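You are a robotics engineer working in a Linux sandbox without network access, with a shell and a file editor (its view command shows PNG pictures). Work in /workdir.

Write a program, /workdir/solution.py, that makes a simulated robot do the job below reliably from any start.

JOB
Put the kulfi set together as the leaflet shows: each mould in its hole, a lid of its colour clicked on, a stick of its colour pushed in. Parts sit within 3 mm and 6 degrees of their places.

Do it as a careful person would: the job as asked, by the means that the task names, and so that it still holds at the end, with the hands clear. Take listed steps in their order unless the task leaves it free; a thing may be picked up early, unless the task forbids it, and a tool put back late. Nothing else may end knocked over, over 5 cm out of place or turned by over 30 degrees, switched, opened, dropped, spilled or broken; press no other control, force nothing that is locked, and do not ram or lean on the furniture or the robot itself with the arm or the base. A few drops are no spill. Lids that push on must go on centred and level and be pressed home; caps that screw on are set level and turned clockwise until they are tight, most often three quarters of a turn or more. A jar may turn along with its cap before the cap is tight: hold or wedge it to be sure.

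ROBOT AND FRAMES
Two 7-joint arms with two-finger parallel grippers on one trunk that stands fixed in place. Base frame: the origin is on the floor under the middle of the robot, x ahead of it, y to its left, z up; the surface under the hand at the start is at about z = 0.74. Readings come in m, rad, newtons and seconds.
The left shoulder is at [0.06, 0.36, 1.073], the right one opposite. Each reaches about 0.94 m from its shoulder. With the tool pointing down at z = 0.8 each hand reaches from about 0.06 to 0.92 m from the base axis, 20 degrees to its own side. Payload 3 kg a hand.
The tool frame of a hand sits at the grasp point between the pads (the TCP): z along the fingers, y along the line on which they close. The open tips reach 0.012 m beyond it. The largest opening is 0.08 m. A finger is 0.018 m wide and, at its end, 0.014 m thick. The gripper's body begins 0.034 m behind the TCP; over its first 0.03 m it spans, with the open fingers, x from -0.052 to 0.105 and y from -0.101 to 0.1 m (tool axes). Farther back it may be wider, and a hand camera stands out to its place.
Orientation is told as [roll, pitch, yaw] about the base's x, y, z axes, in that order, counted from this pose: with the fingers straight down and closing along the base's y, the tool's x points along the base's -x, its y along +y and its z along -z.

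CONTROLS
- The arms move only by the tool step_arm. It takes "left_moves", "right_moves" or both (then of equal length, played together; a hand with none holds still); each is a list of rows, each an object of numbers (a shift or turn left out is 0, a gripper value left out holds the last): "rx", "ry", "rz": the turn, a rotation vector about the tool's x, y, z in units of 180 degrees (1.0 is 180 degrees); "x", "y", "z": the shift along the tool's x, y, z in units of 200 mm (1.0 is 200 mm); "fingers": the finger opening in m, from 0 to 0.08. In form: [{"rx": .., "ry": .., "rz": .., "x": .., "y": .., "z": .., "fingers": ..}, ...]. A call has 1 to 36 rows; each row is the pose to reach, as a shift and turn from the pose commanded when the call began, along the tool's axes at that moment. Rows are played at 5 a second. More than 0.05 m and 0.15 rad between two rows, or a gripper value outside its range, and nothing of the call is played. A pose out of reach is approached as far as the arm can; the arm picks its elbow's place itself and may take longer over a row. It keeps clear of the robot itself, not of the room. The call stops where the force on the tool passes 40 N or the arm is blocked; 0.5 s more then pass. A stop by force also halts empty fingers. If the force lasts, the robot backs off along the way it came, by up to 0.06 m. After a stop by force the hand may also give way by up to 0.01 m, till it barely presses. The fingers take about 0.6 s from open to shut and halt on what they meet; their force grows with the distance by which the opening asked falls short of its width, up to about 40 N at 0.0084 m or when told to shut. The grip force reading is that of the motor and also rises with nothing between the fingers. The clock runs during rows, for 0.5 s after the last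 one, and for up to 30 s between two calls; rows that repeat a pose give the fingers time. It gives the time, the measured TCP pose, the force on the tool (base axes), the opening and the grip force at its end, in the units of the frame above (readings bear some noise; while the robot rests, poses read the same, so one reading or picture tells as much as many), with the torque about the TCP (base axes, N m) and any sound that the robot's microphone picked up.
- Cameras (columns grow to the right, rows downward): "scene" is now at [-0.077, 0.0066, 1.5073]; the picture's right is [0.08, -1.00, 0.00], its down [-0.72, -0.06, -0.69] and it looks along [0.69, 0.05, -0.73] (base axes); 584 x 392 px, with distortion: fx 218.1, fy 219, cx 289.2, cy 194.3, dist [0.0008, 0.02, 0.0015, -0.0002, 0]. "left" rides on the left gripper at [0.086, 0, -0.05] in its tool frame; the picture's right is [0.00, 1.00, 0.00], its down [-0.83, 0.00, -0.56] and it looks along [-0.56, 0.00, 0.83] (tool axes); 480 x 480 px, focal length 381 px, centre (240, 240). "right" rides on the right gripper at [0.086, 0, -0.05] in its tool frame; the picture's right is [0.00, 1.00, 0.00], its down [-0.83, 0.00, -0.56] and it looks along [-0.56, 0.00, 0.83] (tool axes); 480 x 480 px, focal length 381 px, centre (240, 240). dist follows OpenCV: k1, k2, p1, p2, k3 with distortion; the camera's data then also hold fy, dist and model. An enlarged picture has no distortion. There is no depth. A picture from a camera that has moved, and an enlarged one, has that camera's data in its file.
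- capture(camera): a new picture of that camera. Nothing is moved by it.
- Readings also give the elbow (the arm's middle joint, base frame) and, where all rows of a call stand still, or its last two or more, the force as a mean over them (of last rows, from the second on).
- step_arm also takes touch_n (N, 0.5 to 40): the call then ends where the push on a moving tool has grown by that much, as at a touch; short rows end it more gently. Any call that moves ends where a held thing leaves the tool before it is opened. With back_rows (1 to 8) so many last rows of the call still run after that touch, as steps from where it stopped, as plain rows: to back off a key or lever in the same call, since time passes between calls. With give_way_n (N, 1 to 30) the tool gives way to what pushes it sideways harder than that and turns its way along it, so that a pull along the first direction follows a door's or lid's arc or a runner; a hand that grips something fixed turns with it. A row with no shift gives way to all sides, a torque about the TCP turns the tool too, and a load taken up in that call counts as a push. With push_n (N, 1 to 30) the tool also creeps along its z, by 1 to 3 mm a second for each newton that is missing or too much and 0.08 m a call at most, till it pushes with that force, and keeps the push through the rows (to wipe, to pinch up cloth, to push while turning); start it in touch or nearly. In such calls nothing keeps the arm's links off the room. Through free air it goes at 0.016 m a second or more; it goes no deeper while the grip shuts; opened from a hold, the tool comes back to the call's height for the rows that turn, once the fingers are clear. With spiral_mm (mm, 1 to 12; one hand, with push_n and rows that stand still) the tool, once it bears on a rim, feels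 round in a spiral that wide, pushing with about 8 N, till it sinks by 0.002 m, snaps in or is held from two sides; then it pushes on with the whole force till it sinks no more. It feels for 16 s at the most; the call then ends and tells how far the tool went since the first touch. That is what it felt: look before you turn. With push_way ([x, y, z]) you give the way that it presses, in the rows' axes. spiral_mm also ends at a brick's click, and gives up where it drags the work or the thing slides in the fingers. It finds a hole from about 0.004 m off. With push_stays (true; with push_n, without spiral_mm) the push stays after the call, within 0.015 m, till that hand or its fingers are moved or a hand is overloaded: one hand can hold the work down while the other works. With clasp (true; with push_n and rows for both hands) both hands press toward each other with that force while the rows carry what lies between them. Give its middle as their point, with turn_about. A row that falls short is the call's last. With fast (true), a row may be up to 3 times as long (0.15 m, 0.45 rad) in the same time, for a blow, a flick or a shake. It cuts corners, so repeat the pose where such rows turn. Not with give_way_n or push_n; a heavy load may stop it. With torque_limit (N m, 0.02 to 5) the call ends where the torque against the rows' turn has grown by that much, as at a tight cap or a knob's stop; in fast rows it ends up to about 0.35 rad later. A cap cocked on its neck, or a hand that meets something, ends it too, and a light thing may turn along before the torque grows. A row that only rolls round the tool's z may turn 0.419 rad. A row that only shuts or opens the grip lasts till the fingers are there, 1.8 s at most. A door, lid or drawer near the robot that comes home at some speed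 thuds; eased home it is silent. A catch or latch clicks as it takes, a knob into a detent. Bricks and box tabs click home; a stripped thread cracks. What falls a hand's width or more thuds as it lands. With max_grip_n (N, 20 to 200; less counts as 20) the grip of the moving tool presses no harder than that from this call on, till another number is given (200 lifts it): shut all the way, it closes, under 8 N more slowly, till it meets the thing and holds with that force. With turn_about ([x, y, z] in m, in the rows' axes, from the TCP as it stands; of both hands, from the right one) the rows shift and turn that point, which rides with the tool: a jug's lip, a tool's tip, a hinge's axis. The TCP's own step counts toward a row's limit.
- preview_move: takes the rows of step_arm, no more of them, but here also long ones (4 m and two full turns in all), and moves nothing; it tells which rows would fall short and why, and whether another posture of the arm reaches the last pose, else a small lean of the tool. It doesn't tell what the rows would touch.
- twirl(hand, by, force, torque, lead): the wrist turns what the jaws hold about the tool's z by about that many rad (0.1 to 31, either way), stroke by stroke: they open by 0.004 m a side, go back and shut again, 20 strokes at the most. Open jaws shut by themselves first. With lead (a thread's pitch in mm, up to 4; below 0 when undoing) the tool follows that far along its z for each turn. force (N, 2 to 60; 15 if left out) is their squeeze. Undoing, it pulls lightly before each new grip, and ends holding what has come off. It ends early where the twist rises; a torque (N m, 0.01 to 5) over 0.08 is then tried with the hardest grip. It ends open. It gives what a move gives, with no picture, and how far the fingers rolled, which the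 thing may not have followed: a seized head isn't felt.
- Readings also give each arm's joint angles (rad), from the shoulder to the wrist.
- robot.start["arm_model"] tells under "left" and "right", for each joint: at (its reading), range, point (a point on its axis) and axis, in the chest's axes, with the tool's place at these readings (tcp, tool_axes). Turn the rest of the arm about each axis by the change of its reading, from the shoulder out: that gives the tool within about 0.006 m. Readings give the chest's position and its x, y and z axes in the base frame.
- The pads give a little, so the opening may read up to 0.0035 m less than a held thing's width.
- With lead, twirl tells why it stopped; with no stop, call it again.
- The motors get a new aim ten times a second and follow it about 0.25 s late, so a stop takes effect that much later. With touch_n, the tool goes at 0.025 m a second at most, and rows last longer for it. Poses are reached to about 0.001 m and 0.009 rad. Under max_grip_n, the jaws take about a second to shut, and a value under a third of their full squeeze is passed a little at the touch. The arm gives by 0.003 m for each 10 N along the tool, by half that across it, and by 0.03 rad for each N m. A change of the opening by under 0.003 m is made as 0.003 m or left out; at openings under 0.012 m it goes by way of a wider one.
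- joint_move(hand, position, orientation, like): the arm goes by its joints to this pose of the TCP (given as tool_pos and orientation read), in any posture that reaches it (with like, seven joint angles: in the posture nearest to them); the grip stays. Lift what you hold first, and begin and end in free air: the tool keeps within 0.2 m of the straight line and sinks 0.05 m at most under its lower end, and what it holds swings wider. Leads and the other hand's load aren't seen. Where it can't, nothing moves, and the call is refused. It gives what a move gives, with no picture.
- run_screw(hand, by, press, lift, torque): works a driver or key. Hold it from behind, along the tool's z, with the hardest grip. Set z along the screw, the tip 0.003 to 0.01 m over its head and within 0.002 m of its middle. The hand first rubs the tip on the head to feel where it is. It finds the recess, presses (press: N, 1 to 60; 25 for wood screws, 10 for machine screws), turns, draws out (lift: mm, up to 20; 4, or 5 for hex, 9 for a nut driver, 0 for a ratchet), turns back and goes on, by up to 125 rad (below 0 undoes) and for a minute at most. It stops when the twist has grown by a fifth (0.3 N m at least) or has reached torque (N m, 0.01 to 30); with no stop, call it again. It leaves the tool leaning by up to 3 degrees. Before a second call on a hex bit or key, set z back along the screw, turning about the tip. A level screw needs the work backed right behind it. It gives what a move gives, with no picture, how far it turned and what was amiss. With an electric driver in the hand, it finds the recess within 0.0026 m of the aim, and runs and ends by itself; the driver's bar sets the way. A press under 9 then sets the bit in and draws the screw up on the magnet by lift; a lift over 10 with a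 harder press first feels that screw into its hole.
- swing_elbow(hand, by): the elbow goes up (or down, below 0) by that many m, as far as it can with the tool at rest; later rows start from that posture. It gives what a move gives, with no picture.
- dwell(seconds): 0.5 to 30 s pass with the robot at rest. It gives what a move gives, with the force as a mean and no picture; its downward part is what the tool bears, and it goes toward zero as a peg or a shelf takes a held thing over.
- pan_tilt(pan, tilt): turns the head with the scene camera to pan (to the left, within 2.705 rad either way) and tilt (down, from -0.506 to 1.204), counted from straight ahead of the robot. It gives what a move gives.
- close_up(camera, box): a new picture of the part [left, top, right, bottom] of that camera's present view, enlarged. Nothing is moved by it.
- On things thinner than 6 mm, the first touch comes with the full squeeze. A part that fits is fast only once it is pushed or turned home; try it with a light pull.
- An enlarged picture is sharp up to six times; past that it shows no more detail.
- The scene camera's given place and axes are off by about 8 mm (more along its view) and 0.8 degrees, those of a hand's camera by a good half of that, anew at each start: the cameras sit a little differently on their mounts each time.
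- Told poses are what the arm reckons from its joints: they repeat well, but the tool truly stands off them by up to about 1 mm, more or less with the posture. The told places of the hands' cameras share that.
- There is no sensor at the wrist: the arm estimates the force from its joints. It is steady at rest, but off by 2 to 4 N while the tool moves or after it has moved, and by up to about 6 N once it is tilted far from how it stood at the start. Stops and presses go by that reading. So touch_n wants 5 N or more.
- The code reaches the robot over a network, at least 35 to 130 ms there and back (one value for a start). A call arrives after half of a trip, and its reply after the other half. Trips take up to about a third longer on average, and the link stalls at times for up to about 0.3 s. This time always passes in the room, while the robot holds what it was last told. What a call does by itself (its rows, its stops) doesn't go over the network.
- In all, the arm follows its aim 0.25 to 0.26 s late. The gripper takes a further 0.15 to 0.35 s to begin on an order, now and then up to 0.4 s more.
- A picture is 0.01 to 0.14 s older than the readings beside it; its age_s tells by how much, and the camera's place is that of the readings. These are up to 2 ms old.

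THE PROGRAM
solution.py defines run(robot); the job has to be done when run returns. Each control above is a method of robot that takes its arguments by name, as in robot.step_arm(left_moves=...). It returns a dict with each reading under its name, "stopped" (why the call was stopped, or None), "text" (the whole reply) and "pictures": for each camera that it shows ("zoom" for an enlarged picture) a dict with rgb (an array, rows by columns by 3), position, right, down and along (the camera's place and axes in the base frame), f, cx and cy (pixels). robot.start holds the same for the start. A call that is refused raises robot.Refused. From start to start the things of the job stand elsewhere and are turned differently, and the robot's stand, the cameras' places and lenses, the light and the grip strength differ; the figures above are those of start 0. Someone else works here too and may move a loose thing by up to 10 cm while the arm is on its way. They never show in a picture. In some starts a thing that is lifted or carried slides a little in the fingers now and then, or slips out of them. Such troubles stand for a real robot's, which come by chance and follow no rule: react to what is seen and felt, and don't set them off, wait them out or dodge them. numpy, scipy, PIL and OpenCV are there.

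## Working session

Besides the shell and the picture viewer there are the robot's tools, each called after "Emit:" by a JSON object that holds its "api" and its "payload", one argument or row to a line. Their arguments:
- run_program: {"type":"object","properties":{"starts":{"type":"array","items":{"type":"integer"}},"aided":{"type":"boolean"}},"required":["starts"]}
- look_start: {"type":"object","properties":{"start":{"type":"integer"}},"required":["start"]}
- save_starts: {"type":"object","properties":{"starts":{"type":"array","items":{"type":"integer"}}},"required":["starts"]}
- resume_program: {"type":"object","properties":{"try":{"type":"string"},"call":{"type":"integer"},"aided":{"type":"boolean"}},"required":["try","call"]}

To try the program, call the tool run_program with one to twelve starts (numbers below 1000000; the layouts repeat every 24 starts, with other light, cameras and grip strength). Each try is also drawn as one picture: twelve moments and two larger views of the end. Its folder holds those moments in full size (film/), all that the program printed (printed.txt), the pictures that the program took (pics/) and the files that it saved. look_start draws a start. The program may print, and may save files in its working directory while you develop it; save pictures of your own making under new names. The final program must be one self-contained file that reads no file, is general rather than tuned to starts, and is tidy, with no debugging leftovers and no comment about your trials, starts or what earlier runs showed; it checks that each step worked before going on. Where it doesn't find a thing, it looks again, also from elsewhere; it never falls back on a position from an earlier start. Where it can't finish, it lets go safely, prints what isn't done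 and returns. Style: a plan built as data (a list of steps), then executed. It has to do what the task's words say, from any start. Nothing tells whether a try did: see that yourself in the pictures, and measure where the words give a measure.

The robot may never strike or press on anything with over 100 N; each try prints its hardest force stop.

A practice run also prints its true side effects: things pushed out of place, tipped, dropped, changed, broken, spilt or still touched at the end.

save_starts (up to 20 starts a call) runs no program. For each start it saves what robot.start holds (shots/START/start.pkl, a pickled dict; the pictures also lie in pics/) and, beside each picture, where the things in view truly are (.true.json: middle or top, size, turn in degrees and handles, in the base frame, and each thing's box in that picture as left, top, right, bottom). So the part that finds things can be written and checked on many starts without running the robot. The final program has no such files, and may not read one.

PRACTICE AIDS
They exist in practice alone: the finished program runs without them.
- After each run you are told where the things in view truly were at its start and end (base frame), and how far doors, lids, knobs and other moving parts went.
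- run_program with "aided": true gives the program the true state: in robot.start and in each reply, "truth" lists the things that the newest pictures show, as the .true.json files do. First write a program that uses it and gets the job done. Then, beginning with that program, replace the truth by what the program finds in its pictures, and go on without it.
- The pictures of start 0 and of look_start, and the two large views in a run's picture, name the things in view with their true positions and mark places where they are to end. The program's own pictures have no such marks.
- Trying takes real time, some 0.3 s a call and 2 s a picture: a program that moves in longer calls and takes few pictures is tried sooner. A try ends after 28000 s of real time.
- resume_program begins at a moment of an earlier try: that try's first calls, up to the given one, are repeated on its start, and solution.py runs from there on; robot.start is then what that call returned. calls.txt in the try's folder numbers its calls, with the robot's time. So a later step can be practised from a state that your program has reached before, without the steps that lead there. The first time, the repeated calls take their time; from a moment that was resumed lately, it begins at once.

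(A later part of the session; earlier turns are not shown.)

```bash
cd /workdir; cat src/a_head.py src/b_vision.py | head -700
```

```text
"""Puts the kulfi set together as its leaflet shows.

The hand cameras survey the table, are calibrated on what they see, and read the
leaflet.  The stand is drawn to where both hands reach it well.  Then every mould,
lid and stick is looked at, picked, measured in the fingers, lined up with its seat,
pressed home and checked.  The steps are the list that make_plan() builds.
"""
import itertools
from dataclasses import dataclass, field, replace

import cv2
import numpy as np
from scipy.spatial.transform import Rotation

# ---------------------------------------------------------------- the things (m)

TABLE = 0.74
UP = np.array([0.0, 0.0, 1.0])
DOWN = np.diag([-1.0, 1.0, -1.0])   # a tool's axes with the fingers straight down

# Hue (degrees) and least saturation, with the table taken as grey.
PAINTS = {"red": (3, 0.50), "yellow": (47, 0.58), "green": (123, 0.36), "blue": (219, 0.42),
          "purple": (272, 0.34), "pink": (337, 0.25), "wood": (27, 0.36)}
COLOURS = [name for name in PAINTS if name != "wood"]
LABEL = {name: i + 1 for i, name in enumerate(PAINTS)}
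GREY, UNSEEN = 0, 255

# Each part is a stack of convex pieces, each piece a list of circles (radius, height).
SHAPES = {
    "mould": [[(0.0132, 0.0), (0.01375, 0.0006), (0.0216, 0.0793), (0.0212, 0.080)]],
    "lid": [[(0.0246, 0.0), (0.02493, 0.0003), (0.02493, 0.0106), (0.0241, 0.0114)],
            [(0.00785, 0.0114), (0.00785, 0.0178), (0.0076, 0.018)]],
    "stick": [[(0.0016, 0.0), (0.00287, 0.004), (0.00287, 0.058)],
              [(0.00637, 0.058), (0.00637, 0.089), (0.0055, 0.0912), (0.0034, 0.092)]],
}
HEIGHT = {"mould": 0.080, "lid": 0.018, "stick": 0.092, "stand": 0.050, "rack": 0.040}
RADIUS = {"mould": 0.021, "lid": 0.025, "stick": 0.0065}
LOOSE_FOOT = {"mould": 0.0, "lid": 0.0, "stick": 0.005}        # over the table; sticks in the rack
SEATED_FOOT = {"mould": 0.008, "lid": 0.080, "stick": 0.040}   # over the table, when home
ENTRY = {"mould": 0.042, "lid": 0.008, "stick": 0.058}         # from meeting its seat to home
MOUTH_RADIUS, HOLLOW_RADIUS = 0.0196, 0.0215                   # of a mould, of a lid
LID_PLATE = 0.0114                                             # the height of a lid without its boss
FALLEN = 0.1                                                   # a part that leans more (rad) is not upright

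RACK_HALF = np.array([0.140, 0.028])
STAND_HALF = np.array([0.108, 0.070])
BOXES = {"rack": RACK_HALF, "stand": STAND_HALF}
HOLE_RADIUS = 0.0187
HOLES = np.array([[i * 0.070, j * 0.035] for j in (1, -1) for i in (-1, 0, 1)])

# The leaflet leans back on a prop.  Its extent counts from the middle of its last panel.
LEAFLET_PITCH, LEAFLET_PANEL_Z, LEAFLET_LEAN = 0.0344, 0.043, np.radians(30)
LEAFLET_ACROSS, LEAFLET_UP = (-0.355, 0.085), (-0.05, 0.28)

WORK_AREA = (0.30, 1.06, -0.66, 0.80)   # x from, x to, y from, y to


def turn(vector):
    return Rotation.from_rotvec(vector).as_matrix()


def unit(vector):
    return vector / np.linalg.norm(vector, axis=-1, keepdims=True)


def heading(angle):
    return np.array([np.cos(angle), np.sin(angle), 0.0])


def wrap(angle):
    return (angle + np.pi) % (2 * np.pi) - np.pi


def bearing(vector):
    return np.arctan2(vector[..., 1], vector[..., 0])


def length(vector):
    return np.linalg.norm(vector, axis=-1)


def angle_between(a, b):
    return float(np.arctan2(length(np.cross(a, b)), a @ b))


def swing(a, b):
    """The least turn that takes the direction a to b."""
    return turn(unit(np.cross(a, b) + [1e-12, 0, 0]) * angle_between(a, b))


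class Trouble(Exception):
    """A step did not go as it should; it may be tried again."""


class Moved(Trouble):
    """Something is not where it was; the table has to be looked over."""


@dataclass
class Thing:
    """A part or the stand: the middle of its foot, and its axes (z is its own up)."""
    kind: str
    colour: str
    foot: np.ndarray
    axes: np.ndarray = field(default_factory=lambda: np.eye(3))
    support: float = 0.0   # share of its outline that the pictures bear out
    sunk: float = 0.0      # how much of it is hidden in a hole
    girth: float = 1.0     # the share of its width that a grip leaves it

    @property
    def key(self):
        return self.kind, self.colour

    @property
    def name(self):
        return f"{self.colour} {self.kind}"

    @property
    def axis(self):
        return self.axes[:, 2]

    @property
    def lean(self):
        return angle_between(self.axis, UP)

    @property
    def level(self):
        """Whether it stands, on either end."""
        return np.sin(self.lean) < FALLEN

    @property
    def yaw(self):
        return float(bearing(self.axes[:, 0]))

    @property
    def middle(self):
        return self.at(HEIGHT[self.kind] / 2)

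    def posed(self, middle, axis):
        return replace(self, foot=middle - axis * HEIGHT[self.kind] / 2, axes=swing(UP, axis))

    def at(self, height):
        return self.foot + self.axis * height

    def to_base(self, points):
        return self.foot + points * [self.girth, self.girth, 1] @ self.axes.T


@dataclass
class Pose:
    """A place and axes of a hand's tool."""
    at: np.ndarray
    axes: np.ndarray

    def shifted(self, by):
        return Pose(self.at + by, self.axes)

    def at_height(self, z):
        return self.shifted(UP * (z - self.at[2]))

    def to_base(self, thing):
        return replace(thing, foot=self.at + self.axes @ thing.foot, axes=self.axes @ thing.axes)

    def to_tool(self, thing):
        return replace(thing, foot=(thing.foot - self.at) @ self.axes, axes=self.axes.T @ thing.axes)

    def angles(self):
        """Its yaw, tilt and roll, as tool_axes() takes them."""
        return Rotation.from_matrix(self.axes @ DOWN).as_euler("ZYX") * [1, -1, 1]

    def turn_to(self, other):
        return Rotation.from_matrix(self.axes.T @ other.axes).as_rotvec()


def circle(radius, z, count=60):
    angles = np.linspace(0, 2 * np.pi, count, endpoint=False)
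    return np.c_[radius * np.cos(angles), radius * np.sin(angles), np.full(count, z)]


def lattice(*spans):
    """Points that fill a box."""
    axes = [np.linspace(a, b, int(np.ceil((b - a) / 0.011)) + 1) for a, b in spans]
    return np.stack(np.meshgrid(*axes, indexing="ij"), -1).reshape(-1, 3)


def pieces(thing):
    """The thing's convex pieces as clouds of points in the base frame."""
    if thing.kind == "leaflet":
        return [thing.to_base(lattice(LEAFLET_ACROSS, LEAFLET_UP, (0, 0)))]
    if thing.kind in BOXES:
        corners = itertools.product((-1, 1), (-1, 1), (0, 1))
        return [thing.to_base(np.array(list(corners)) * [*BOXES[thing.kind], HEIGHT[thing.kind]])]
    return [thing.to_base(np.vstack([circle(*c) for c in piece])) for piece in SHAPES[thing.kind]]


def heights(thing):
    """Those of its lowest and its highest point."""
    z = np.vstack(pieces(thing))[:, 2]
    return z.min(), z.max()


def set_on_table(thing):
    return replace(thing, foot=thing.foot + UP * (TABLE - heights(thing)[0]))


def leaning(key, spot, lean):
    return set_on_table(Thing(*key, spot).posed(spot, turn([0, lean, 0]) @ UP))


def settled(part):
    """A part that is let go on the table nearly upright comes to stand."""
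    return leaning(part.key, part.middle, 0) if part.lean < 0.5 else part


def blocks_of(thing):
    """The room that a thing takes, as rounded blocks: x, y, yaw, half length, half width, radius, top."""
    if thing.kind == "leaflet":
        back = np.cross(UP, thing.axes[:, 0])
        rungs = np.linspace(*LEAFLET_UP, 17)
        return [[*(thing.to_base(np.array([np.mean(LEAFLET_ACROSS), low, 0])) + 0.05 * back)[:2], thing.yaw,
                 np.ptp(LEAFLET_ACROSS) / 2, 0.05, 0, thing.foot[2] + high * thing.axes[2, 1]]
                for low, high in zip(rungs, rungs[1:])]
    top = heights(thing)[1]
    if thing.kind in BOXES:
        return [[*thing.foot[:2], thing.yaw, *BOXES[thing.kind], 0, top]]
    if thing.kind == "lid" and thing.lean < FALLEN:
        return [[*thing.middle[:2], 0, 0, 0, max(piece)[0] * thing.girth, cloud[:, 2].max()]
                for piece, cloud in zip(SHAPES["lid"], pieces(thing))]
    half = HEIGHT[thing.kind] / 2 * np.sin(thing.lean)
    return [[*thing.middle[:2], bearing(thing.axis), half, 0, RADIUS[thing.kind] * thing.girth, top]]


def floor_over(things):
    """A height at which a hand passes over all but the leaflet."""
    tops = [heights(thing)[1] for thing in things if thing.kind != "leaflet"]
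    return max(tops, default=TABLE + 0.1) + 0.02


def clearance(points, things, enough=0.03):
    """How far each point is from the things, which are taken as solid down to the table."""
    flat = points.reshape(-1, 3)
    least = np.full(len(flat), enough)
    for x, y, yaw, half_x, half_y, radius, top in (block for thing in things for block in blocks_of(thing)):
        span = half_x + half_y + radius + enough
        near = np.flatnonzero((flat[:, 2] < top + enough) & (np.abs(flat[:, 0] - x) < span)
                              & (np.abs(flat[:, 1] - y) < span))
        local = np.abs((flat[near, :2] - [x, y]) @ turn(UP * yaw)[:2, :2]) - [half_x, half_y]
        aside = (length(local.clip(0)) - radius).clip(0)
        least[near] = np.minimum(least[near], np.hypot(aside, (flat[near, 2] - top).clip(0)))
    return least.reshape(points.shape[:-1])


# ---------------------------------------------------------------- pictures

CAMERA_AT = np.array([0.0865, 0.0, -0.05])   # in the tool's axes
CAMERA_AXES = np.array([[0, -0.8269, -0.5623], [1, 0, 0], [0, -0.5623, 0.8269]])
GRID = 0.002
SURE = 0.5   # the support that shows a thing to be there


class View:
    """A hand camera's picture; `mount` is that camera's error (shift, turn) in its own axes.

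    `scene` lists the things that may hide one another; `load` is what the hand holds.
    """

    def __init__(self, picture, mount, gap, scene=(), load=None):
        self.mount, self.scene = mount, scene
        self.f = picture["f"]
        self.centre = np.array([picture["cx"], picture["cy"]]) - 0.5
        self.told_at = np.array(picture["position"], float)
        told = np.array([picture[k] for k in ("right", "down", "along")], float).T
        self.told_axes = Rotation.from_matrix(told).as_matrix()
        tool = Rotation.from_matrix(told @ CAMERA_AXES.T).as_matrix()
        self.tool = Pose(self.told_at - tool @ CAMERA_AT, tool)
        self.gap, self.held = gap, load and self.tool.to_base(load)
        self.rgb = self._balanced(picture["rgb"])
        self.labels, self.tints = self._labelled(1.0), self._labelled(0.55)
        self._blind = None, None

    @property
    def at(self):
        return self.told_at + self.told_axes @ self.mount[:3]

    @property
    def axes(self):
        return self.told_axes @ turn(self.mount[3:])

    @property
    def blind(self):
        """Mask of what the fingers hide."""
        mount, mask = self._blind
        if mask is None or np.abs(mount - self.mount).max() > 0.0005:
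            self._blind = mount, mask = self.mount.copy(), self._fingers()
        return mask

    @property
    def masked(self):
        """Mask of what the fingers and their load hide."""
        return self.blind | self.covered(*pieces(self.held)) if self.held else self.blind

    def holds(self, key):
        return bool(self.held) and self.held.key == key

    def local(self, points):
        return (points - self.at) @ self.axes

    def project(self, points):
        local = self.local(points)
        return self.centre + self.f * local[..., :2] / np.maximum(local[..., 2:], 1e-3)

    def on_plane(self, pixels, z):
        rays = np.c_[(np.atleast_2d(pixels) - self.centre) / self.f, np.ones(np.size(pixels) // 2)]
        rays = rays @ self.axes.T
        return self.at + rays * (z - self.at[2]) / rays[:, 2:]

    def from_above(self, image, z, fill):
        """The image laid onto the level plane at z, over the work area (rows x, columns y)."""
        corner = np.array([WORK_AREA[0], WORK_AREA[2], z]) - self.at
        lens = np.array([[self.f, 0, self.centre[0]], [0, self.f, self.centre[1]], [0, 0, 1]])
        warp = lens @ self.axes.T @ np.array([[0, GRID, 0], [GRID, 0, 0], corner]).T
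        size = (round((WORK_AREA[3] - WORK_AREA[2]) / GRID), round((WORK_AREA[1] - WORK_AREA[0]) / GRID))
        flat = cv2.warpPerspective(image, warp, size, borderValue=fill,
                                   flags=cv2.INTER_NEAREST | cv2.WARP_INVERSE_MAP)
        depth = warp[2, 0] * np.arange(size[0]) + warp[2, 1] * np.arange(size[1])[:, None] + warp[2, 2]
        flat[depth < 0.02] = fill
        return flat

    def covered(self, *clouds):
        """Mask of the convex hulls of some clouds of points, as far as they are before the camera."""
        mask = np.zeros(self.labels.shape, np.uint8)
        for cloud in clouds:
            cloud = cloud[self.local(cloud)[:, 2] > 0.01]
            if len(cloud):
                cv2.fillConvexPoly(mask, cv2.convexHull(np.int32(np.round(self.project(cloud)))), 1)
        return mask > 0

    def shows(self, points, key):
        """Which of the points of a thing are in the picture, neither hidden nor in front of their own colour."""
        others = [thing for thing in self.scene if thing.key != key]
        blind = self.blind if self.holds(key) else self.masked
        blind = blind | self.covered(*[piece for thing in others if thing.colour == key[1] for piece in pieces(thing)])
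        clear = sample(np.uint8(blind), self.project(points)[:, None], 1)[:, 0] == 0
        clear &= self.local(points)[:, 2] > 0.03
        if clear.any() and others:
            rays = self.at - points[clear]
            steps = np.arange(0.003, 0.2, 0.006)[:, None, None]
            along = points[clear] + unit(rays) * np.minimum(steps, length(rays)[:, None])
            clear[clear] = clearance(along, others, 1e-4).min(0) > 0
        return clear

    @staticmethod
    def _balanced(rgb):
        rgb = rgb.astype(np.float32)
        some = rgb[::4, ::4].reshape(-1, 3) + 1
        some = some[some.min(1) > 35]
        grey = np.ones(3, np.float32) * 100
        for limit in (0.33, 0.12):
            scaled = some / grey
            dull = 1 - scaled.min(1) / scaled.max(1) < limit
            if dull.sum() > 100:
                level = some[dull].mean(1, keepdims=True)
                grey = np.median(some[dull] / level, axis=0) * np.median(level)
        return (rgb / grey).astype(np.float32)

    def _labelled(self, strictness):
        hue, saturation, value = cv2.split(cv2.cvtColor(cv2.GaussianBlur(self.rgb, (0, 0), 0.7),
                                                        cv2.COLOR_RGB2HSV))
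        hues, least = np.array(list(PAINTS.values()), np.float32).T
        off = np.abs((hue[..., None] - hues + 180) % 360 - 180)
        nearest = off.argmin(-1)
        painted = (off.min(-1) < 21) & (np.minimum(saturation / least[nearest], saturation * value / 0.07) > strictness)
        return np.where(painted, nearest + 1, GREY).astype(np.uint8)
< truncated lines 374-397 >
... picture, and a test of how far out pixels lie."""
    flat = view.project(cloud)
    start = cv2.convexHull(np.float32(flat), returnPoints=False)[:, 0]
    end = np.roll(start, -1)
    sides = flat[end] - flat[start]
    lengths = length(sides) + 1e-9
    outward = np.c_[sides[:, 1], -sides[:, 0]] / lengths[:, None]
    ends = np.cumsum(lengths)
    marks = np.arange(0.5, ends[-1], max(2.5, ends[-1] / 160))
    side = np.searchsorted(ends, marks)
    rest = ((ends[side] - marks) / lengths[side])[:, None]
    points = cloud[start[side]] * rest + cloud[end[side]] * (1 - rest)
    return points, outward[side], lambda pixels: (pixels @ outward.T - np.sum(outward * flat[start], 1)).max(1)


def part_outline(part, view):
    """Points on the part's silhouette, and its outward normals there in the picture."""
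    points, normals, tests = zip(*[silhouette(cloud, view) for cloud in pieces(part)])
    owners = np.repeat(range(len(points)), list(map(len, points)))
    points, normals = np.vstack(points), np.vstack(normals)
    keep = (points - part.foot) @ part.axis > part.sunk - 1e-6
    for k, outside in enumerate(tests):
        keep &= (owners == k) | (outside(view.project(points)) > 2)
    return points[keep], normals[keep]


def inner_outline(lid, view):
    """The edges inside a lid's silhouette: those of its boss or, seen from below, of its hollow."""
    plate, inner = pieces(lid)
    if (view.at - lid.foot) @ lid.axis < 0:
        inner = lid.to_base(circle(HOLLOW_RADIUS, 0.0))
    points, normals, _ = silhouette(inner, view)
    inside = silhouette(plate, view)[2](view.project(points)) < -4
    return points[inside], normals[inside]


def mouth_outline(mould, view):
    return silhouette(mould.to_base(circle(MOUTH_RADIUS, HEIGHT["mould"])), view)[:2]


def stand_outline(stand, view):
    """Points on those edges of the stand's top whose walls face away from the camera, with normals."""
    top = HEIGHT["stand"]
    ring = circle(1.0, 0.0, 36)
    points = [np.r_[hole, top] + ring * HOLE_RADIUS for hole in HOLES]
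    walls = [-ring] * len(HOLES)
    for k, sign in itertools.product((0, 1), (1, -1)):
        edge = np.full((30, 3), top)
        edge[:, k] = sign * STAND_HALF[k]
        edge[:, 1 - k] = np.linspace(-0.95, 0.95, 30) * STAND_HALF[1 - k]
        points.append(edge)
        walls.append(np.tile(np.eye(3)[k] * sign, (30, 1)))
    points, walls = stand.to_base(np.vstack(points)), np.vstack(walls) @ stand.axes.T
    away = np.sum(walls * unit(points - view.at), axis=1) > -0.03
    points, walls = points[away], walls[away]
    flat = view.project(points)
    along = view.project(points + np.cross(stand.axis, walls) * 1e-3) - flat
    normals = unit(np.c_[along[:, 1], -along[:, 0]] + 1e-12)
    sides = np.sum(normals * (view.project(points + walls * 1e-3) - flat), axis=1)
    return points, normals * np.where(sides < 0, -1, 1)[:, None]


def find_edges(thing, view, reach):
    """Looks across the thing's outline, up to `reach` (m) to each side, for its true edge.

    Gives the outline's points that show, their normals, how far out (px) the edge lies,
    and whether one was found.
    """
    found = [(np.zeros((0, 3)), np.zeros((0, 2)), np.zeros(0), np.zeros(0, bool))]
    middle = thing.middle
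    depth = view.local(middle)[2]
    size = (0.14 if thing.kind == "stand" else 0.05) * view.f / max(depth, 1e-3)
    if depth > 0.055 and np.abs(view.project(middle) - view.centre).max() < view.centre.max() + size:
        outlines = [stand_outline if thing.kind == "stand" else part_outline]
        if thing.kind == "mould" and depth < 0.25 and thing.axis @ unit(view.at - thing.at(0.08)) > 0.2:
            outlines.append(mouth_outline)
        if thing.kind == "lid" and depth < 0.3:
            outlines.append(inner_outline)
        found += [edges_along(outline, thing, view, reach, view.f / depth) for outline in outlines]
    return [np.concatenate(column) for column in zip(*filter(None, found))]


def edges_along(outline, thing, view, reach, scale):
    points, normals = outline(thing, view)
    if len(points) < 6:
        return None
    paint = LABEL.get(thing.colour, GREY)
    blind = view.blind.astype(np.uint8)
    flat = view.project(points)
    tests = flat[:, None] + normals[:, None] * np.array([-4, 0, 4])[:, None]
    shows = ~sample(blind, tests, 1).any(1) & view.shows(points, thing.key)
    if not view.holds(thing.key):   # another colour may be a part in front of it
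        shows &= np.isin(sample(view.labels, tests)[:, 0], (GREY, paint, LABEL["wood"] if paint else GREY))
    if shows.sum() < 6:
        return None
    points, normals, flat = points[shows], normals[shows], flat[shows]

    span = max(3.0, reach * scale)
    pad = max(8, round(0.008 * scale))   # this and the shifts below count half pixels
    steps = np.arange(-2 * np.ceil(span) - pad, 2 * np.ceil(span) + pad + 1) / 2
    line = flat[:, None] + normals[:, None] * steps[:, None]
    aside = normals[:, None, ::-1] * [1, -1]
    colour = sum(sample(view.rgb, line + aside * k, smooth=True) for k in (-1, 0, 1)) / 3
    own = sample(view.labels, line, UNSEEN) == paint
    tinted = sample(view.tints, line, UNSEEN) == paint
    hidden = sample(blind, line, 1) > 0

    def shifted(values, by):
        return values[:, pad + by:len(steps) - pad + by]

    fall = shifted(colour, -2) - shifted(colour, 2)
    if outline is stand_outline:
        strength = fall.mean(-1)
        right = shifted(own, -6) & (shifted(colour, -6).min(-1) > 0.75)
    elif outline is mouth_outline:
        brightness = cv2.blur(colour.mean(-1), (1, 3))
        inner, outer = shifted(brightness, -2), shifted(brightness, 2)
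        strength = (outer - inner) / (inner + outer + 0.3)
        right = shifted(tinted, 2) | shifted(tinted, -3)
    elif outline is inner_outline:
        brightness = cv2.blur(colour.mean(-1), (1, 3))
        inner, outer = shifted(brightness, -3), shifted(brightness, 3)
        strength = np.abs(outer - inner) / (inner + outer + 0.05)
        right = shifted(tinted, -5) | (tinted.mean() > 0.3)
    else:
        chroma = fall - fall.mean(-1, keepdims=True)
        strength = np.linalg.norm(chroma, axis=-1) + 0.5 * np.abs(fall.mean(-1))
        # A mould's glossy wall turns grey toward its outline, so its colour may lie farther in.
        depths = (3, 6, pad // 2, pad) if thing.kind == "mould" else (3, 6)
        right = np.any([shifted(tinted, -by) for by in depths], axis=0)
        # From close by, a lid's top and the end of a mould may mirror the room altogether.
        if thing.kind != "stick" and scale > 2000 and right.any(1).mean() > 0.3:
            level = (points - thing.foot) @ thing.axis
            right[level > 0.0095 if thing.kind == "lid" else level < 0.02] = True
        right &= ~shifted(own, 4) & ~shifted(own, 7)
    right &= ~shifted(hidden, -4) & ~shifted(hidden, 4) & (strength > 0.035)
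    right[:, 1:-1] &= (strength[:, 1:-1] >= strength[:, :-2]) & (strength[:, 1:-1] >= strength[:, 2:])
    right[:, [0, -1]] = False
    steps = steps[pad:-pad]
    score = right * np.sqrt(np.abs(strength)) * np.exp(-0.7 * (steps / span) ** 2)
    rows, best = np.arange(len(points)), np.clip(score.argmax(1), 1, len(steps) - 2)
    before, peak, after = (strength[rows, best + k] for k in (-1, 0, 1))
    between = np.clip(0.25 * (after - before) / np.maximum(2 * peak - before - after, 1e-6), -0.5, 0.5)
    return points, normals, steps[best] + between, score.max(1) > 0


def fit(things, views, slack, reaches=(0.006, 0.003, 0.0015, 0.001), frame=np.eye(3), pivot=None, mounts=False):
    """Moves copies of the things so that their outlines match the pictures.

    `slack` is how far each may be off: three shifts and three turns along `frame`, or a
    function of the thing that gives these.  They turn about their middles, or about the
    point at the height `pivot` of their axes.  With `mounts`, the cameras' mounts are fitted too.
    """
    things = [replace(thing) for thing in things]
    pivots = [HEIGHT[thing.kind] / 2 if pivot is None else pivot for thing in things]
    cameras = list({id(view.mount): view.mount for view in views}.values()) if mounts else []
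    slacks = [slack(thing) if callable(slack) else slack for thing in things]
    slacks += [[0.006] * 3 + [0.012] * 3] * len(cameras)
    stiffness = 1 / np.maximum(np.ravel(slacks), 1e-7) ** 2
    moved = np.r_[np.zeros(6 * len(things)), np.ravel(cameras)]
    for reach in reaches:
        blocks = []
        for (k, thing), view in itertools.product(enumerate(things), views):
            points, normals, offsets, found = find_edges(thing, view, reach)
            if found.sum() < 6:
                continue
            points, normals, local = points[found], normals[found], view.local(points[found])
            slope = np.c_[normals, -np.sum(normals * local[:, :2], axis=1) / local[:, 2]]
            slope *= view.f / local[:, 2:]
            in_base = slope @ view.axes.T
            arms = points - thing.at(pivots[k])
            rows = np.c_[in_base @ frame, np.cross(arms, in_base) @ frame]
            columns = np.arange(6) + 6 * k
            for c, camera in enumerate(cameras):
                if camera is view.mount:
                    rows = np.c_[rows, -slope, -np.cross(local, slope)]
                    columns = np.r_[columns, np.arange(6) + 6 * (len(things) + c)]
            spread = max(0.6, 0.35 * reach * view.f / local[:, 2].mean())
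            blocks.append((rows, columns, offsets[found], spread))
        step = np.zeros(len(moved))
        for softness in (3, 1.5, 1, 1):
            matrix, pull = np.diag(stiffness), -stiffness * moved
            for rows, columns, offsets, spread in blocks:
                misses = (offsets - rows @ step[columns]) / (spread * softness)
                weights = min(1, 40 / len(rows)) / spread ** 2 / (1 + misses ** 2) ** 2
                matrix[np.ix_(columns, columns)] += rows.T @ (rows * weights[:, None])
                pull[columns] += rows.T @ (offsets * weights)
            step = np.linalg.solve(matrix, pull)
        moved += step
        for thing, height, change in zip(things, pivots, step.reshape(-1, 6)):
            centre = thing.at(height) + frame @ change[:3]
            thing.axes = turn(frame @ change[3:]) @ thing.axes
            thing.foot = centre - thing.axis * height
        for camera, change in zip(cameras, step.reshape(-1, 6)[len(things):]):
            camera += change
    for thing in things:
        thing.support = support(thing, views)
    return things


def support(thing, views, within=0.0012):
    """The share of the thing's outline that lies on edges of its colour."""
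    hits, shown = 0, 0
    for view in views:
        points, _, offsets, found = find_edges(thing, view, within)
        if len(points):
            limit = np.maximum(2.4, within * view.f / view.local(points)[:, 2])
            hits += np.sum(found & (np.abs(offsets) < limit))
            shown += len(points)
    return hits / (shown + 10)


def snugness(thing, views):
    """Like the support, but an edge counts the more, the closer it lies and the more it crosses the axis."""
    hits, shown = 0, 0
    for view in views:
        _, normals, offsets, found = find_edges(thing, view, 0.001)
        weights = 1 + 5 * (normals @ unit(view.project(thing.middle) - view.project(thing.foot) + 1e-9)) ** 2
        hits += np.sum(weights * found / (1 + offsets ** 2))
        shown += weights.sum()
    return hits / (shown + 20)


def resting(thing):
    """The slack of a thing at rest: standing on the table or in the rack, or else fallen."""
    if thing.kind == "stand":
        return [0.02, 0.02, 0, 0, 0, 0.2]
    if not thing.level:
        return [0.02, 0.02, 0.0005, 0.02, 0.02, 0.3]
    return [0.02, 0.02, 0, 0.03, 0.03, 0] if thing.kind == "stick" else [0.02, 0.02, 0, 0, 0, 0]


def close_by(thing):
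    """The same in a close picture, where its size tells how far off it is better than the arm does."""
    return np.maximum(resting(thing), [0, 0, 0.002, 0, 0, 0])


# ---------------------------------------------------------------- finding things

# Discs (radius, height) well inside each part.
CORES = {"mould": [(0.012, 0.030), (0.015, 0.055), (0.018, 0.078)],
         "lid": [(0.021, 0.002), (0.022, 0.010)],
         "stick": [(0.004, 0.063), (0.004, 0.075), (0.004, 0.087)]}


def grid_point(row, column, z):
    return np.array([WORK_AREA[0] + row * GRID, WORK_AREA[2] + column * GRID, z])


def disc(radius):
    reach = round(radius / GRID)
    kernel = np.hypot(*np.mgrid[-reach:reach + 1, -reach:reach + 1]) <= reach + 0.3
    return np.float32(kernel / kernel.sum())


def peaks(score, count, least):
    score = score.copy()
    for _ in range(count):
        row, column = np.unravel_index(score.argmax(), score.shape)
        if score[row, column] < least:
            return
        yield row, column
        cv2.circle(score, (int(column), int(row)), round(0.03 / GRID), 0, -1)


def best_places(views, images, z, masks, step):
    """Where a flat pattern at height z lies: (score, yaw, place), best first.

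    `masks` gives the pattern's bright region and its darker ones, from its own coordinates.
    """
    total, count = 0, 0
    for view, image in zip(views, images):
        flat = view.from_above(np.where(view.masked, -1, image).astype(np.float32), z, -1)[::2, ::2]
        total, count = total + flat.clip(0), count + (flat >= 0)
    mosaic = np.float32(total / (count + 0.05))
    cells = np.moveaxis(np.mgrid[-42:43, -42:43], 0, -1) * 2 * GRID
    options = []
    for yaw in np.radians(np.arange(0, 180, step)):
        bright, *darker = [cv2.filter2D(mosaic, -1, np.float32(mask / mask.sum()))
                           for mask in masks(cells @ turn(UP * yaw)[:2, :2])]
        score = np.prod([(bright - level).clip(0) for level in darker], axis=0)
        row, column = np.unravel_index(score.argmax(), score.shape)
        options.append((score.max(), yaw, grid_point(2 * row, 2 * column, TABLE)))
    return sorted(options, key=lambda option: -option[0])


def find_stand(views):
    """The white plate with six holes."""
    def masks(local):
        edge = (np.abs(local) - STAND_HALF).max(-1)
        hole = np.linalg.norm(local[:, :, None] - HOLES, axis=-1).min(-1) - HOLE_RADIUS
        return (edge < -0.003) & (hole > 0.003), hole < -0.003, (edge > 0.004) & (edge < 0.018)

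    whites = [np.minimum(view.rgb.min(-1), 1.8) for view in views]
    stands = [Thing("stand", "white", foot, turn(UP * yaw))
              for _, yaw, foot in best_places(views, whites, TABLE + HEIGHT["stand"], masks, 6)[:3]]
    return max(fit(stands, views, resting, (0.010, 0.006, 0.003, 0.0015)), key=lambda s: s.support)


def find_rack(views):
    """The wooden block that the sticks come in."""
    def masks(local):
        edge = (np.abs(local) - RACK_HALF).max(-1)
        return edge < 0, (edge > 0.002) & (edge < 0.016)
```

```bash
cd /workdir; cat src/d_planner.py; cat src/f_run.py
```

```text
# ---------------------------------------------------------------- planning grasps

WIDE, NARROW = 0.007, 0.004                  # margins between an open finger and the part
STAND_OPENING = 0.055                        # puts a finger in each of two holes
RUN_UP = 0.012                               # from the fingertips to the stand before they push it
SPREAD = 0.011                               # the opening at which the fingers fill a lid's hollow
NO_GRASP = 8.0                               # more than any grasp costs
TILTS = np.radians(np.arange(-60, 61, 2.5))
YAWS = np.radians(np.arange(0, 360, 10))


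def awkwardness(hand, at, yaws, tilts, opening, things):
    """A cost for each pose of the hand: infinite out of reach or in collision, near 0 at ease."""
    axes = tool_axes(yaws, tilts)
    at = np.broadcast_to(at, axes.shape[:-1])
    reach = hand.spare_reach(at, axes)
    roll = np.abs(wrap(yaws - hand.easy_yaw(at)))
    possible = (reach > 0.003) & (roll < ROLL_RANGE - 0.3)
    room = np.zeros(reach.shape)
    if possible.any():
        tips = at[possible, None] + finger_cloud(opening) @ np.swapaxes(axes[possible], 1, 2)
        room[possible] = np.minimum(hand.room(at[possible], axes[possible], things), clearance(tips, things).min(1))
    cost = (2 * (1 - room / 0.014).clip(0) ** 2 + 2 * (1 - reach / 0.035).clip(0) ** 2
            + 2 * tilts ** 2 + 0.02 * roll ** 2)
    for pose in hand.setbacks:
        unlike = np.sum((axes - pose.axes) ** 2, (-2, -1))
        cost = cost + 0.5 * np.exp(-unlike / 0.3) * (length(at - pose.at) < 0.16)
    return np.where(possible & (room > 0.002), cost, np.inf)


@dataclass
class Grasp:
    hand: Hand
    cost: float
    pose: Pose
    width: float
    load: Thing
    margin: float = WIDE   # below 0, the fingers spread inside the part

    def opening(self, margin=WIDE):
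        return self.width + 2 * min(margin, self.margin)


@dataclass
class Transfer:
    """A grasp, and the tool's axes when it has brought the part to the goal."""
    grasp: Grasp
    cost: float
    goal: Thing
    axes: np.ndarray


def grips(part):
    """Where fingers take a part: (point, width, how far beyond the TCP, what the tips stay above, cost)."""
    ground = heights(part)[0]
    tops = TABLE + np.array([0, HEIGHT["rack"] + 0.001, HEIGHT["stand"] + 0.001])
    ground = next((top for top in tops if abs(top - ground) < 0.005), ground)
    if part.kind == "stick":
        places = [(0.076, 0.0)] if part.level else [(0.076, 0.0), (0.084, 0.5), (0.067, 0.5)]
        return [(part.at(height), 0.013, 0.0, ground, cost) for height, cost in places]
    if part.kind == "mould":
        return [(part.at(0.072), 0.042, 0.0, ground, 0.0) if part.lean < 2.3 else
                (part.at(0.018), 0.031, 0.0, ground, 0.0)]
    if part.lean > FALLEN:
        return [(part.at(0.0055), 0.050, 0.007, ground, 0.0)]
    return [(part.at(0.0085), 0.050, 0.0, ground, 0.0), (part.at(0.015), 0.016, 0.0, ground + 0.010, 1.2)]


def grasps(hand, part, things):
    """For every tilt of the hand, its easiest grasps of the part."""
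    tilts = TILTS[::2] if part.lean < FALLEN else TILTS
    if part.level:
        choices = [YAWS]
    else:   # the fingers close across the part's axis
        choices = bearing(part.axis) + np.array([[0], [np.pi]])
    found = []
    for (point, width, depth, ground, extra), yaws in itertools.product(grips(part), choices):
        axes = tool_axes(yaws, tilts[:, None])
        at = point - depth * axes[..., 2]
        lowest = ground + 0.0018 + 0.012 * np.cos(tilts) + 0.009 * np.abs(np.sin(tilts))
        at[..., 2] = np.maximum(at[..., 2], lowest[:, None])
        for margin, risk in ((WIDE, 0.0), (NARROW, 1.5)):
            costs = awkwardness(hand, at, yaws, tilts[:, None], width + 2 * margin, things) + extra + risk
            for row, column in enumerate(costs.argmin(1)):
                if np.isfinite(costs[row, column]):
                    pose = Pose(at[row, column], axes[row, column])
                    found.append(Grasp(hand, costs[row, column], pose, width, pose.to_tool(part), margin))
            if costs.min() < 1.5:
                break
    return found


def taking_cost(hands, part, things):
    return min((grasp.cost for hand in hands for grasp in grasps(hand, part, things)), default=NO_GRASP)


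def touches(hands, part, tips, tilts, things):
    """For every hand and tilt, the easiest pose that has the shut fingertips at the point `tips`."""
    found = []
    for hand, tilt in itertools.product(hands, tilts):
        axes = tool_axes(YAWS, tilt)
        at = tips - axes @ [0.009 * np.sign(round(tilt, 2)), 0, 0.012]
        costs = awkwardness(hand, at, YAWS, tilt, 0.0, things)
        if np.isfinite(costs.min()):
            pose = Pose(at[costs.argmin()], axes[costs.argmin()])
            found.append(Grasp(hand, costs.min(), pose, 0.0, pose.to_tool(part), 0.0))
    return found


def rough_grasps(hand, lid, things):
    """Those that only get a lid out of a tight place: from within if it is upturned, by its faces if it is on edge."""
    if lid.lean > np.pi - 0.25:
        inside = touches([hand], lid, lid.at(0.006), [0.0], things)
        return [replace(touch, width=SPREAD, margin=-SPREAD / 2) for touch in inside]
    found = []
    edge = lid.at(LID_PLATE / 2) + RADIUS["lid"] * unit(UP - lid.axis * lid.axis[2] + 1e-9)
    yaws = bearing(lid.axis) + np.array([1, -1]) * np.pi / 2
    for depth, yaw in itertools.product((0.012, 0.008, 0.005, 0.003), yaws) if np.sin(lid.lean) > 0.7 else []:
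        pose = Pose(edge + UP * (0.012 - depth), tool_axes(yaw))
        cost = awkwardness(hand, pose.at, np.array([yaw]), 0.0, LID_PLATE + 2 * WIDE, things)[0] - 300 * depth
        found += [Grasp(hand, cost, pose, LID_PLATE + 0.002, pose.to_tool(lid))] if np.isfinite(cost) else []
    return found


@dataclass
class Drag:
    """A touch on a part or on the stand, and the shift by which it slides that over the table."""
    touch: Grasp
    cost: float
    shift: np.ndarray


def best_drag(hands, lid, things):
    """The easiest drag of a lid to where it can be taken, or at least has more room."""
    top = lid.at(HEIGHT["lid"]) if lid.lean < 0.5 else np.r_[lid.middle[:2], heights(lid)[0] + LID_PLATE]
    walls = [thing for thing in things if heights(thing)[1] > top[2]]
    starts = [replace(touch, cost=touch.cost + 60 * length(aside))   # on the boss or, worse, beside it
              for aside in np.vstack([circle(0.004, 0, 4), circle(0.015, -0.004, 6)])
              for touch in touches(hands, lid, top + aside, TILTS[::2], things)]
    starts = sorted(starts, key=lambda touch: touch.cost)[:20]
    found = []
    for yaw, far in itertools.product(YAWS[::2], (0.02, 0.04, 0.07, 0.12)) if starts else []:
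        way = np.linspace(0, far, 7)[:, None] * heading(yaw)
        room = clearance(top + way, walls, 0.08)
        if (room[1:] >= np.minimum(room[:-1] + far / 12, RADIUS["lid"] - 0.002)).all() and room[-1] > RADIUS["lid"]:
            costs = [awkwardness(touch.hand, touch.pose.at + way, np.full(7, touch.pose.angles()[0]),
                                 touch.pose.angles()[1], 0.0, things).max(initial=touch.cost) for touch in starts]
            if np.isfinite(min(costs)):
                taking = taking_cost(hands, leaning(lid.key, top + way[-1], 0), things)
                found.append(Drag(starts[np.argmin(costs)], min(costs) + taking + 3 * far - 20 * room[-1], way[-1]))
    return cheapest(found)


def best_slide(hands, part, things, spots):
    """The easiest drag of a lying mould or stick to where it can be taken: lengthwise, so that it does not roll."""
    height, radius = (0.055, 0.019) if part.kind == "mould" else (0.074, RADIUS["stick"])
    top, ahead = part.at(height) + radius * UP, heading(bearing(part.axis))
    left = np.cross(UP, ahead)
    yaws, tilts, asides = np.reshape(np.meshgrid(bearing(ahead) + YAWS[::3], TILTS[::2], (0, -0.005, 0.005)), (3, -1))
    axes = tool_axes(yaws, tilts)
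    at = top + asides[:, None] * left - 0.012 * axes[..., 2]
    slopes = np.abs(axes[..., 2] @ left) * (np.abs(axes[..., 1] @ ahead) > 0.8)   # these squeeze it out sideways
    risks = 4 * slopes + 60 * np.abs(asides)
    starts = [np.argsort(awkwardness(hand, at, yaws, tilts, 0.0, things) + risks)[:60] for hand in hands]
    found = []
    for far, sense, drift in itertools.product((0.04, 0.08, 0.12, 0.16, 0.21, 0.26), (1, -1), (0, -0.012, 0.012)):
        way = np.linspace(0, 1, 12)[:, None] * (sense * far * ahead + drift * left)
        astray = [length((spots - top - shift)[:, :2]).min() for shift in way[[0, -1]]]
        room = clearance(part.at(HEIGHT[part.kind] * (sense > 0)) + way[1:], things).min()
        if room < radius / 3 or astray[1] > astray[0] + 0.015:
            continue
        taking = taking_cost(hands, replace(part, foot=part.foot + way[-1] - drift / 2 * left), things)
        for hand, some in zip(hands, starts) if taking < NO_GRASP else []:
            costs = risks[some] + np.max([awkwardness(hand, at[some] + shift, yaws[some], tilts[some], 0.0, things)
                                          for shift in way], axis=0)
            if np.isfinite(costs.min()):
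                pose = Pose(at[some[costs.argmin()]], axes[some[costs.argmin()]])
                touch = Grasp(hand, costs.min(), pose, 0.0, pose.to_tool(part), 0.0)
                found.append(Drag(touch, touch.cost + taking + 3 * far + 60 * abs(drift), way[-1]))
    return cheapest(found)


def best_transfer(options, goal, things):
    """The easiest way to the goal, of which the place and the lean count, with one of the grasps."""
    best = None
    for grasp in sorted(options, key=lambda option: option.cost):
        if best and best.cost < grasp.cost:
            break
        upright = np.arctan2(-grasp.load.axis[0], -grasp.load.axis[2])
        tilt = upright - np.sign(upright) * goal.lean
        if abs(tilt) <= TILTS.max() + 0.1:
            axes = tool_axes(YAWS, tilt)
            at = goal.middle - axes @ grasp.load.middle
            costs = grasp.cost + awkwardness(grasp.hand, at, YAWS, tilt, grasp.opening(NARROW), things)
            k = costs.argmin()
            if costs[k] < (best.cost if best else np.inf):
                axis = heading(YAWS[k]) * np.sign(upright) * np.sin(goal.lean) + UP * np.cos(goal.lean)
                best = Transfer(grasp, costs[k], goal.posed(goal.middle, axis), axes[k])
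    return best


def cheapest(options):
    return min(filter(None, options), key=lambda option: option.cost, default=None)


def stand_rim(foot, yaw):
    """Points round the foot of the stand, for any number of its places."""
    corners = np.array([(1, 1, 0), (-1, 1, 0), (-1, -1, 0), (1, -1, 0)]) * [*STAND_HALF, 0]
    edge = np.linspace(corners, np.roll(corners, 1, axis=0), 12, endpoint=False).reshape(-1, 3)
    return foot[..., None, :] + edge @ np.swapaxes(tool_axes(yaw) @ DOWN, -1, -2)


def stand_way(stand, shift, twist):
    """The stand's places on its way: the feet and the yaws."""
    shares = np.linspace(0, 1, 9)
    return stand.foot + shares[:, None] * shift, stand.yaw + shares * twist


def plan_stand(stand, hands, fixtures, parts):
    """Where both hands reach all holes with ease: the shift, the twist and the parts in the way."""
    steps = np.arange(-12, 13) * 0.015
    moves = np.array([(x, y, 0, twist) for x in steps[steps < 0.05] for y in steps
                      for twist in np.radians(np.arange(-90, 91, 10))])
    holes = np.c_[HOLES, np.zeros(len(HOLES))] @ np.swapaxes(tool_axes(stand.yaw + moves[:, 3]) @ DOWN, 1, 2)
    holes += (stand.foot + moves[:, :3])[:, None]
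    costs = 3 * length(moves[:, :3]) + 0.15 * np.abs(moves[:, 3]) + 0.3 * (length(moves) > 1e-6)
    for hand in hands:
        costs += np.mean(((length((holes - hand.shoulder)[..., :2]) - 0.77).clip(0) / 0.035) ** 2, axis=1)
    rims = stand_rim(stand.foot + moves[:, :3], stand.yaw + moves[:, 3])
    front = min(thing.foot[0] for thing in fixtures + parts) - 0.02
    costs[(clearance(rims, fixtures).min(1) < 0.014) | (rims[..., 0].min(1) < front)] += 1e3
    still = length(moves).argmin()
    best = costs[still] % 1e3, np.zeros(3), 0.0, []
    for k in np.argsort(costs)[:1500]:
        if costs[k] >= best[0]:
            break
        feet, yaws = stand_way(stand, moves[k, :3], moves[k, 3])
        room = clearance(stand_rim(feet, yaws), fixtures).min(1)
        if room[1:].min() < min(0.012, room[0]):
            continue
        swept = [replace(stand, foot=foot, axes=turn(UP * yaw)) for foot, yaw in zip(feet[1:], yaws[1:])]
        room = clearance(np.array([part.middle for part in parts]) * [1, 1, 0], swept, 0.1)
        blocking = [part for part, free in zip(parts, room) if free < RADIUS[part.kind] + 0.012]
        if costs[k] + 0.5 * len(blocking) < best[0]:
            best = costs[k] + 0.5 * len(blocking), moves[k, :3], moves[k, 3], blocking
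    return best[1:]


def plan_stand_grasp(stand, shift, twist, hands, things):
    """A hand and its poses that carry the stand along its way by a web between two holes."""
    feet, yaws = stand_way(stand, shift, twist)
    options = []
    for hand, (a, b), sense, tilt in itertools.product(hands, itertools.combinations(HOLES, 2), (1, -1),
                                                       np.radians([0, 10, 20, -10, -20])):
        if length(a - b) < 0.08:
            web = np.r_[(a + b) / 2, HEIGHT["stand"]]
            at = feet + tool_axes(yaws) @ DOWN @ web
            tool_yaws = yaws + bearing(a - b) + sense * np.pi / 2
            rolls = wrap(tool_yaws - hand.easy_yaw(at))
            if np.abs(np.diff(rolls)).max() < 1:
                cost = awkwardness(hand, at, tool_yaws, np.array(tilt), STAND_OPENING, things).max()
                poses = [Pose(*pose) for pose in zip(at, tool_axes(tool_yaws, tilt))]
                options.append((cost + 8 * length(web[:2]), hand, poses))
    cost, hand, poses = min(options, key=lambda option: option[0])
    if not np.isfinite(cost):
        raise Trouble("no hand can take the stand")
    return hand, poses


def on_stand(thing, stand):
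    return thing.kind in HEIGHT and clearance(thing.middle * [1, 1, 0], [stand]) == 0


def best_shove(hands, stand, part, things, spots):
    """The easiest push of the filled stand, by both fingertips on one of its edges, that makes room for a part."""
    aboard = [thing for thing in things if on_stand(thing, stand)]
    others = [thing for thing in things if not on_stand(thing, stand)]
    found = []
    for side, far in itertools.product(range(4), (0.06, 0.10, 0.15, 0.20, 0.25)):
        yaw = stand.yaw + side * np.pi / 2
        shift = far * heading(yaw)
        along, across = STAND_HALF[side % 2], STAND_HALF[1 - side % 2] - 0.003
        swept = stand.foot + lattice((along, along + far + 0.012), (-across, across), (0, 0)) @ turn(UP * yaw).T
        if length(spots - stand.foot - shift).min() > 0.02 or clearance(swept, others + [part]).min() == 0:
            continue
        there = [replace(thing, foot=thing.foot + shift) for thing in aboard]
        span = min(length((stand.foot + shift - hand.shoulder)[:2]) for hand in hands)
        taking = taking_cost(hands, part, others + there)
        gain = clearance(part.middle, there, 0.11) - clearance(part.middle, aboard, 0.11)
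        if span > 0.78 or (taking >= NO_GRASP and gain < 0.03):
            continue
        tips = stand.at(HEIGHT["stand"] - 0.007) - (along + RUN_UP) * heading(yaw)
        way = np.linspace(0, far + RUN_UP, 7)[:, None] * heading(yaw)
        for hand, sense, tilt in itertools.product(hands, (1, -1), np.radians([0, 10, 20, 30, 40])):
            yaws, tilt = np.full(7, yaw + (sense < 0) * np.pi), sense * tilt
            axes = tool_axes(yaws[0], tilt)
            pose = Pose(tips - axes @ [-sense * 0.0095, 0, 0.012], axes)
            cost = max(awkwardness(hand, pose.at, yaws[:1], tilt, 0.08, aboard).max(),
                       awkwardness(hand, pose.at + way, yaws, tilt, 0.08, others + [part]).max())
            if np.isfinite(cost):
                touch = Grasp(hand, cost, pose, 0.08, pose.to_tool(stand), 0.0)
                found.append(Drag(touch, cost + taking + 3 * far - 10 * gain + 20 * max(0, span - 0.72), way[-1]))
    return cheapest(found)


# ---------------------------------------------------------------- the plan

ATTEMPTS = 10   # at each step


@dataclass
class Step:
    text: str
    action: callable
    part: tuple = ()      # the kind and colour of the part that it fits
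    row: int = 0          # of the stand; the leaflet has a picture for each row and kind
    needed: bool = True   # else the job goes on if it fails
    done: bool = False
    failures: int = 0

    def is_done(self, job):
        return self.part in job.home if self.part else self.done or (self.failures >= ATTEMPTS and not self.needed)


def make_plan(colours):
    """The leaflet's steps: moulds, lids, sticks; of each the far row, then the near one, from the right."""
    rows = colours[2::-1], colours[:2:-1]
    return [Step("draw the stand into reach", Job.draw_stand_near, needed=False),
            Step("clear the room round the stand", Job.clear_stand, needed=False),
            *[Step(f"fit the {colour} {kind}", Job.assemble, (kind, colour), row)
              for kind in KINDS for row in (0, 1) for colour in rows[row]],
            Step("check the finished set", Job.check_set)]


def next_step(job, remaining):
    """The first open step.  A part that gives trouble waits for the rest of its row, in the end for all its kind."""
    first, held = remaining[0], [hand.load.key for hand in job.hands if hand.load]
    alike = [step for step in remaining if step is first or (first.part and step.part[:1] == first.part[:1])]
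    return min((step for step in alike if step.failures < ATTEMPTS), default=None,
               key=lambda step: (step.part not in held, step.failures // 6, step.row, step.failures // 3))


def carry_out(job, plan):
    """Does the steps, and does again what has come undone; gives those that stay open."""
    look_again = False
    while True:
        remaining = [step for step in plan if not step.is_done(job)]
        step = remaining and next_step(job, remaining)
        if not step:
            return remaining
        try:
            if look_again:
                job.find_all(job.survey())
                look_again = False
            else:
                step.action(job, *step.part)
                step.done = True
        except (Trouble, job.robot.Refused, np.linalg.LinAlgError, cv2.error) as trouble:
            print(f"{step.text}: {trouble}")
            step.failures += 1
            job.busy.setbacks.append(job.busy.pose)
            job.busy.mishaps += 1
            look_again = job.spots.size > 0 and (isinstance(trouble, Moved) or step.failures > 1)


def run(robot):
    job = Job(robot)
    remaining = carry_out(job, [Step("find the set and read the leaflet", Job.learn_table)])
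    remaining = remaining or carry_out(job, make_plan(job.colours))
    remaining += carry_out(job, [Step("let go and take the hands away", Job.withdraw)])
    print("Not done: " + "; ".join(step.text for step in remaining) if remaining else "The kulfi set is put together.")
```

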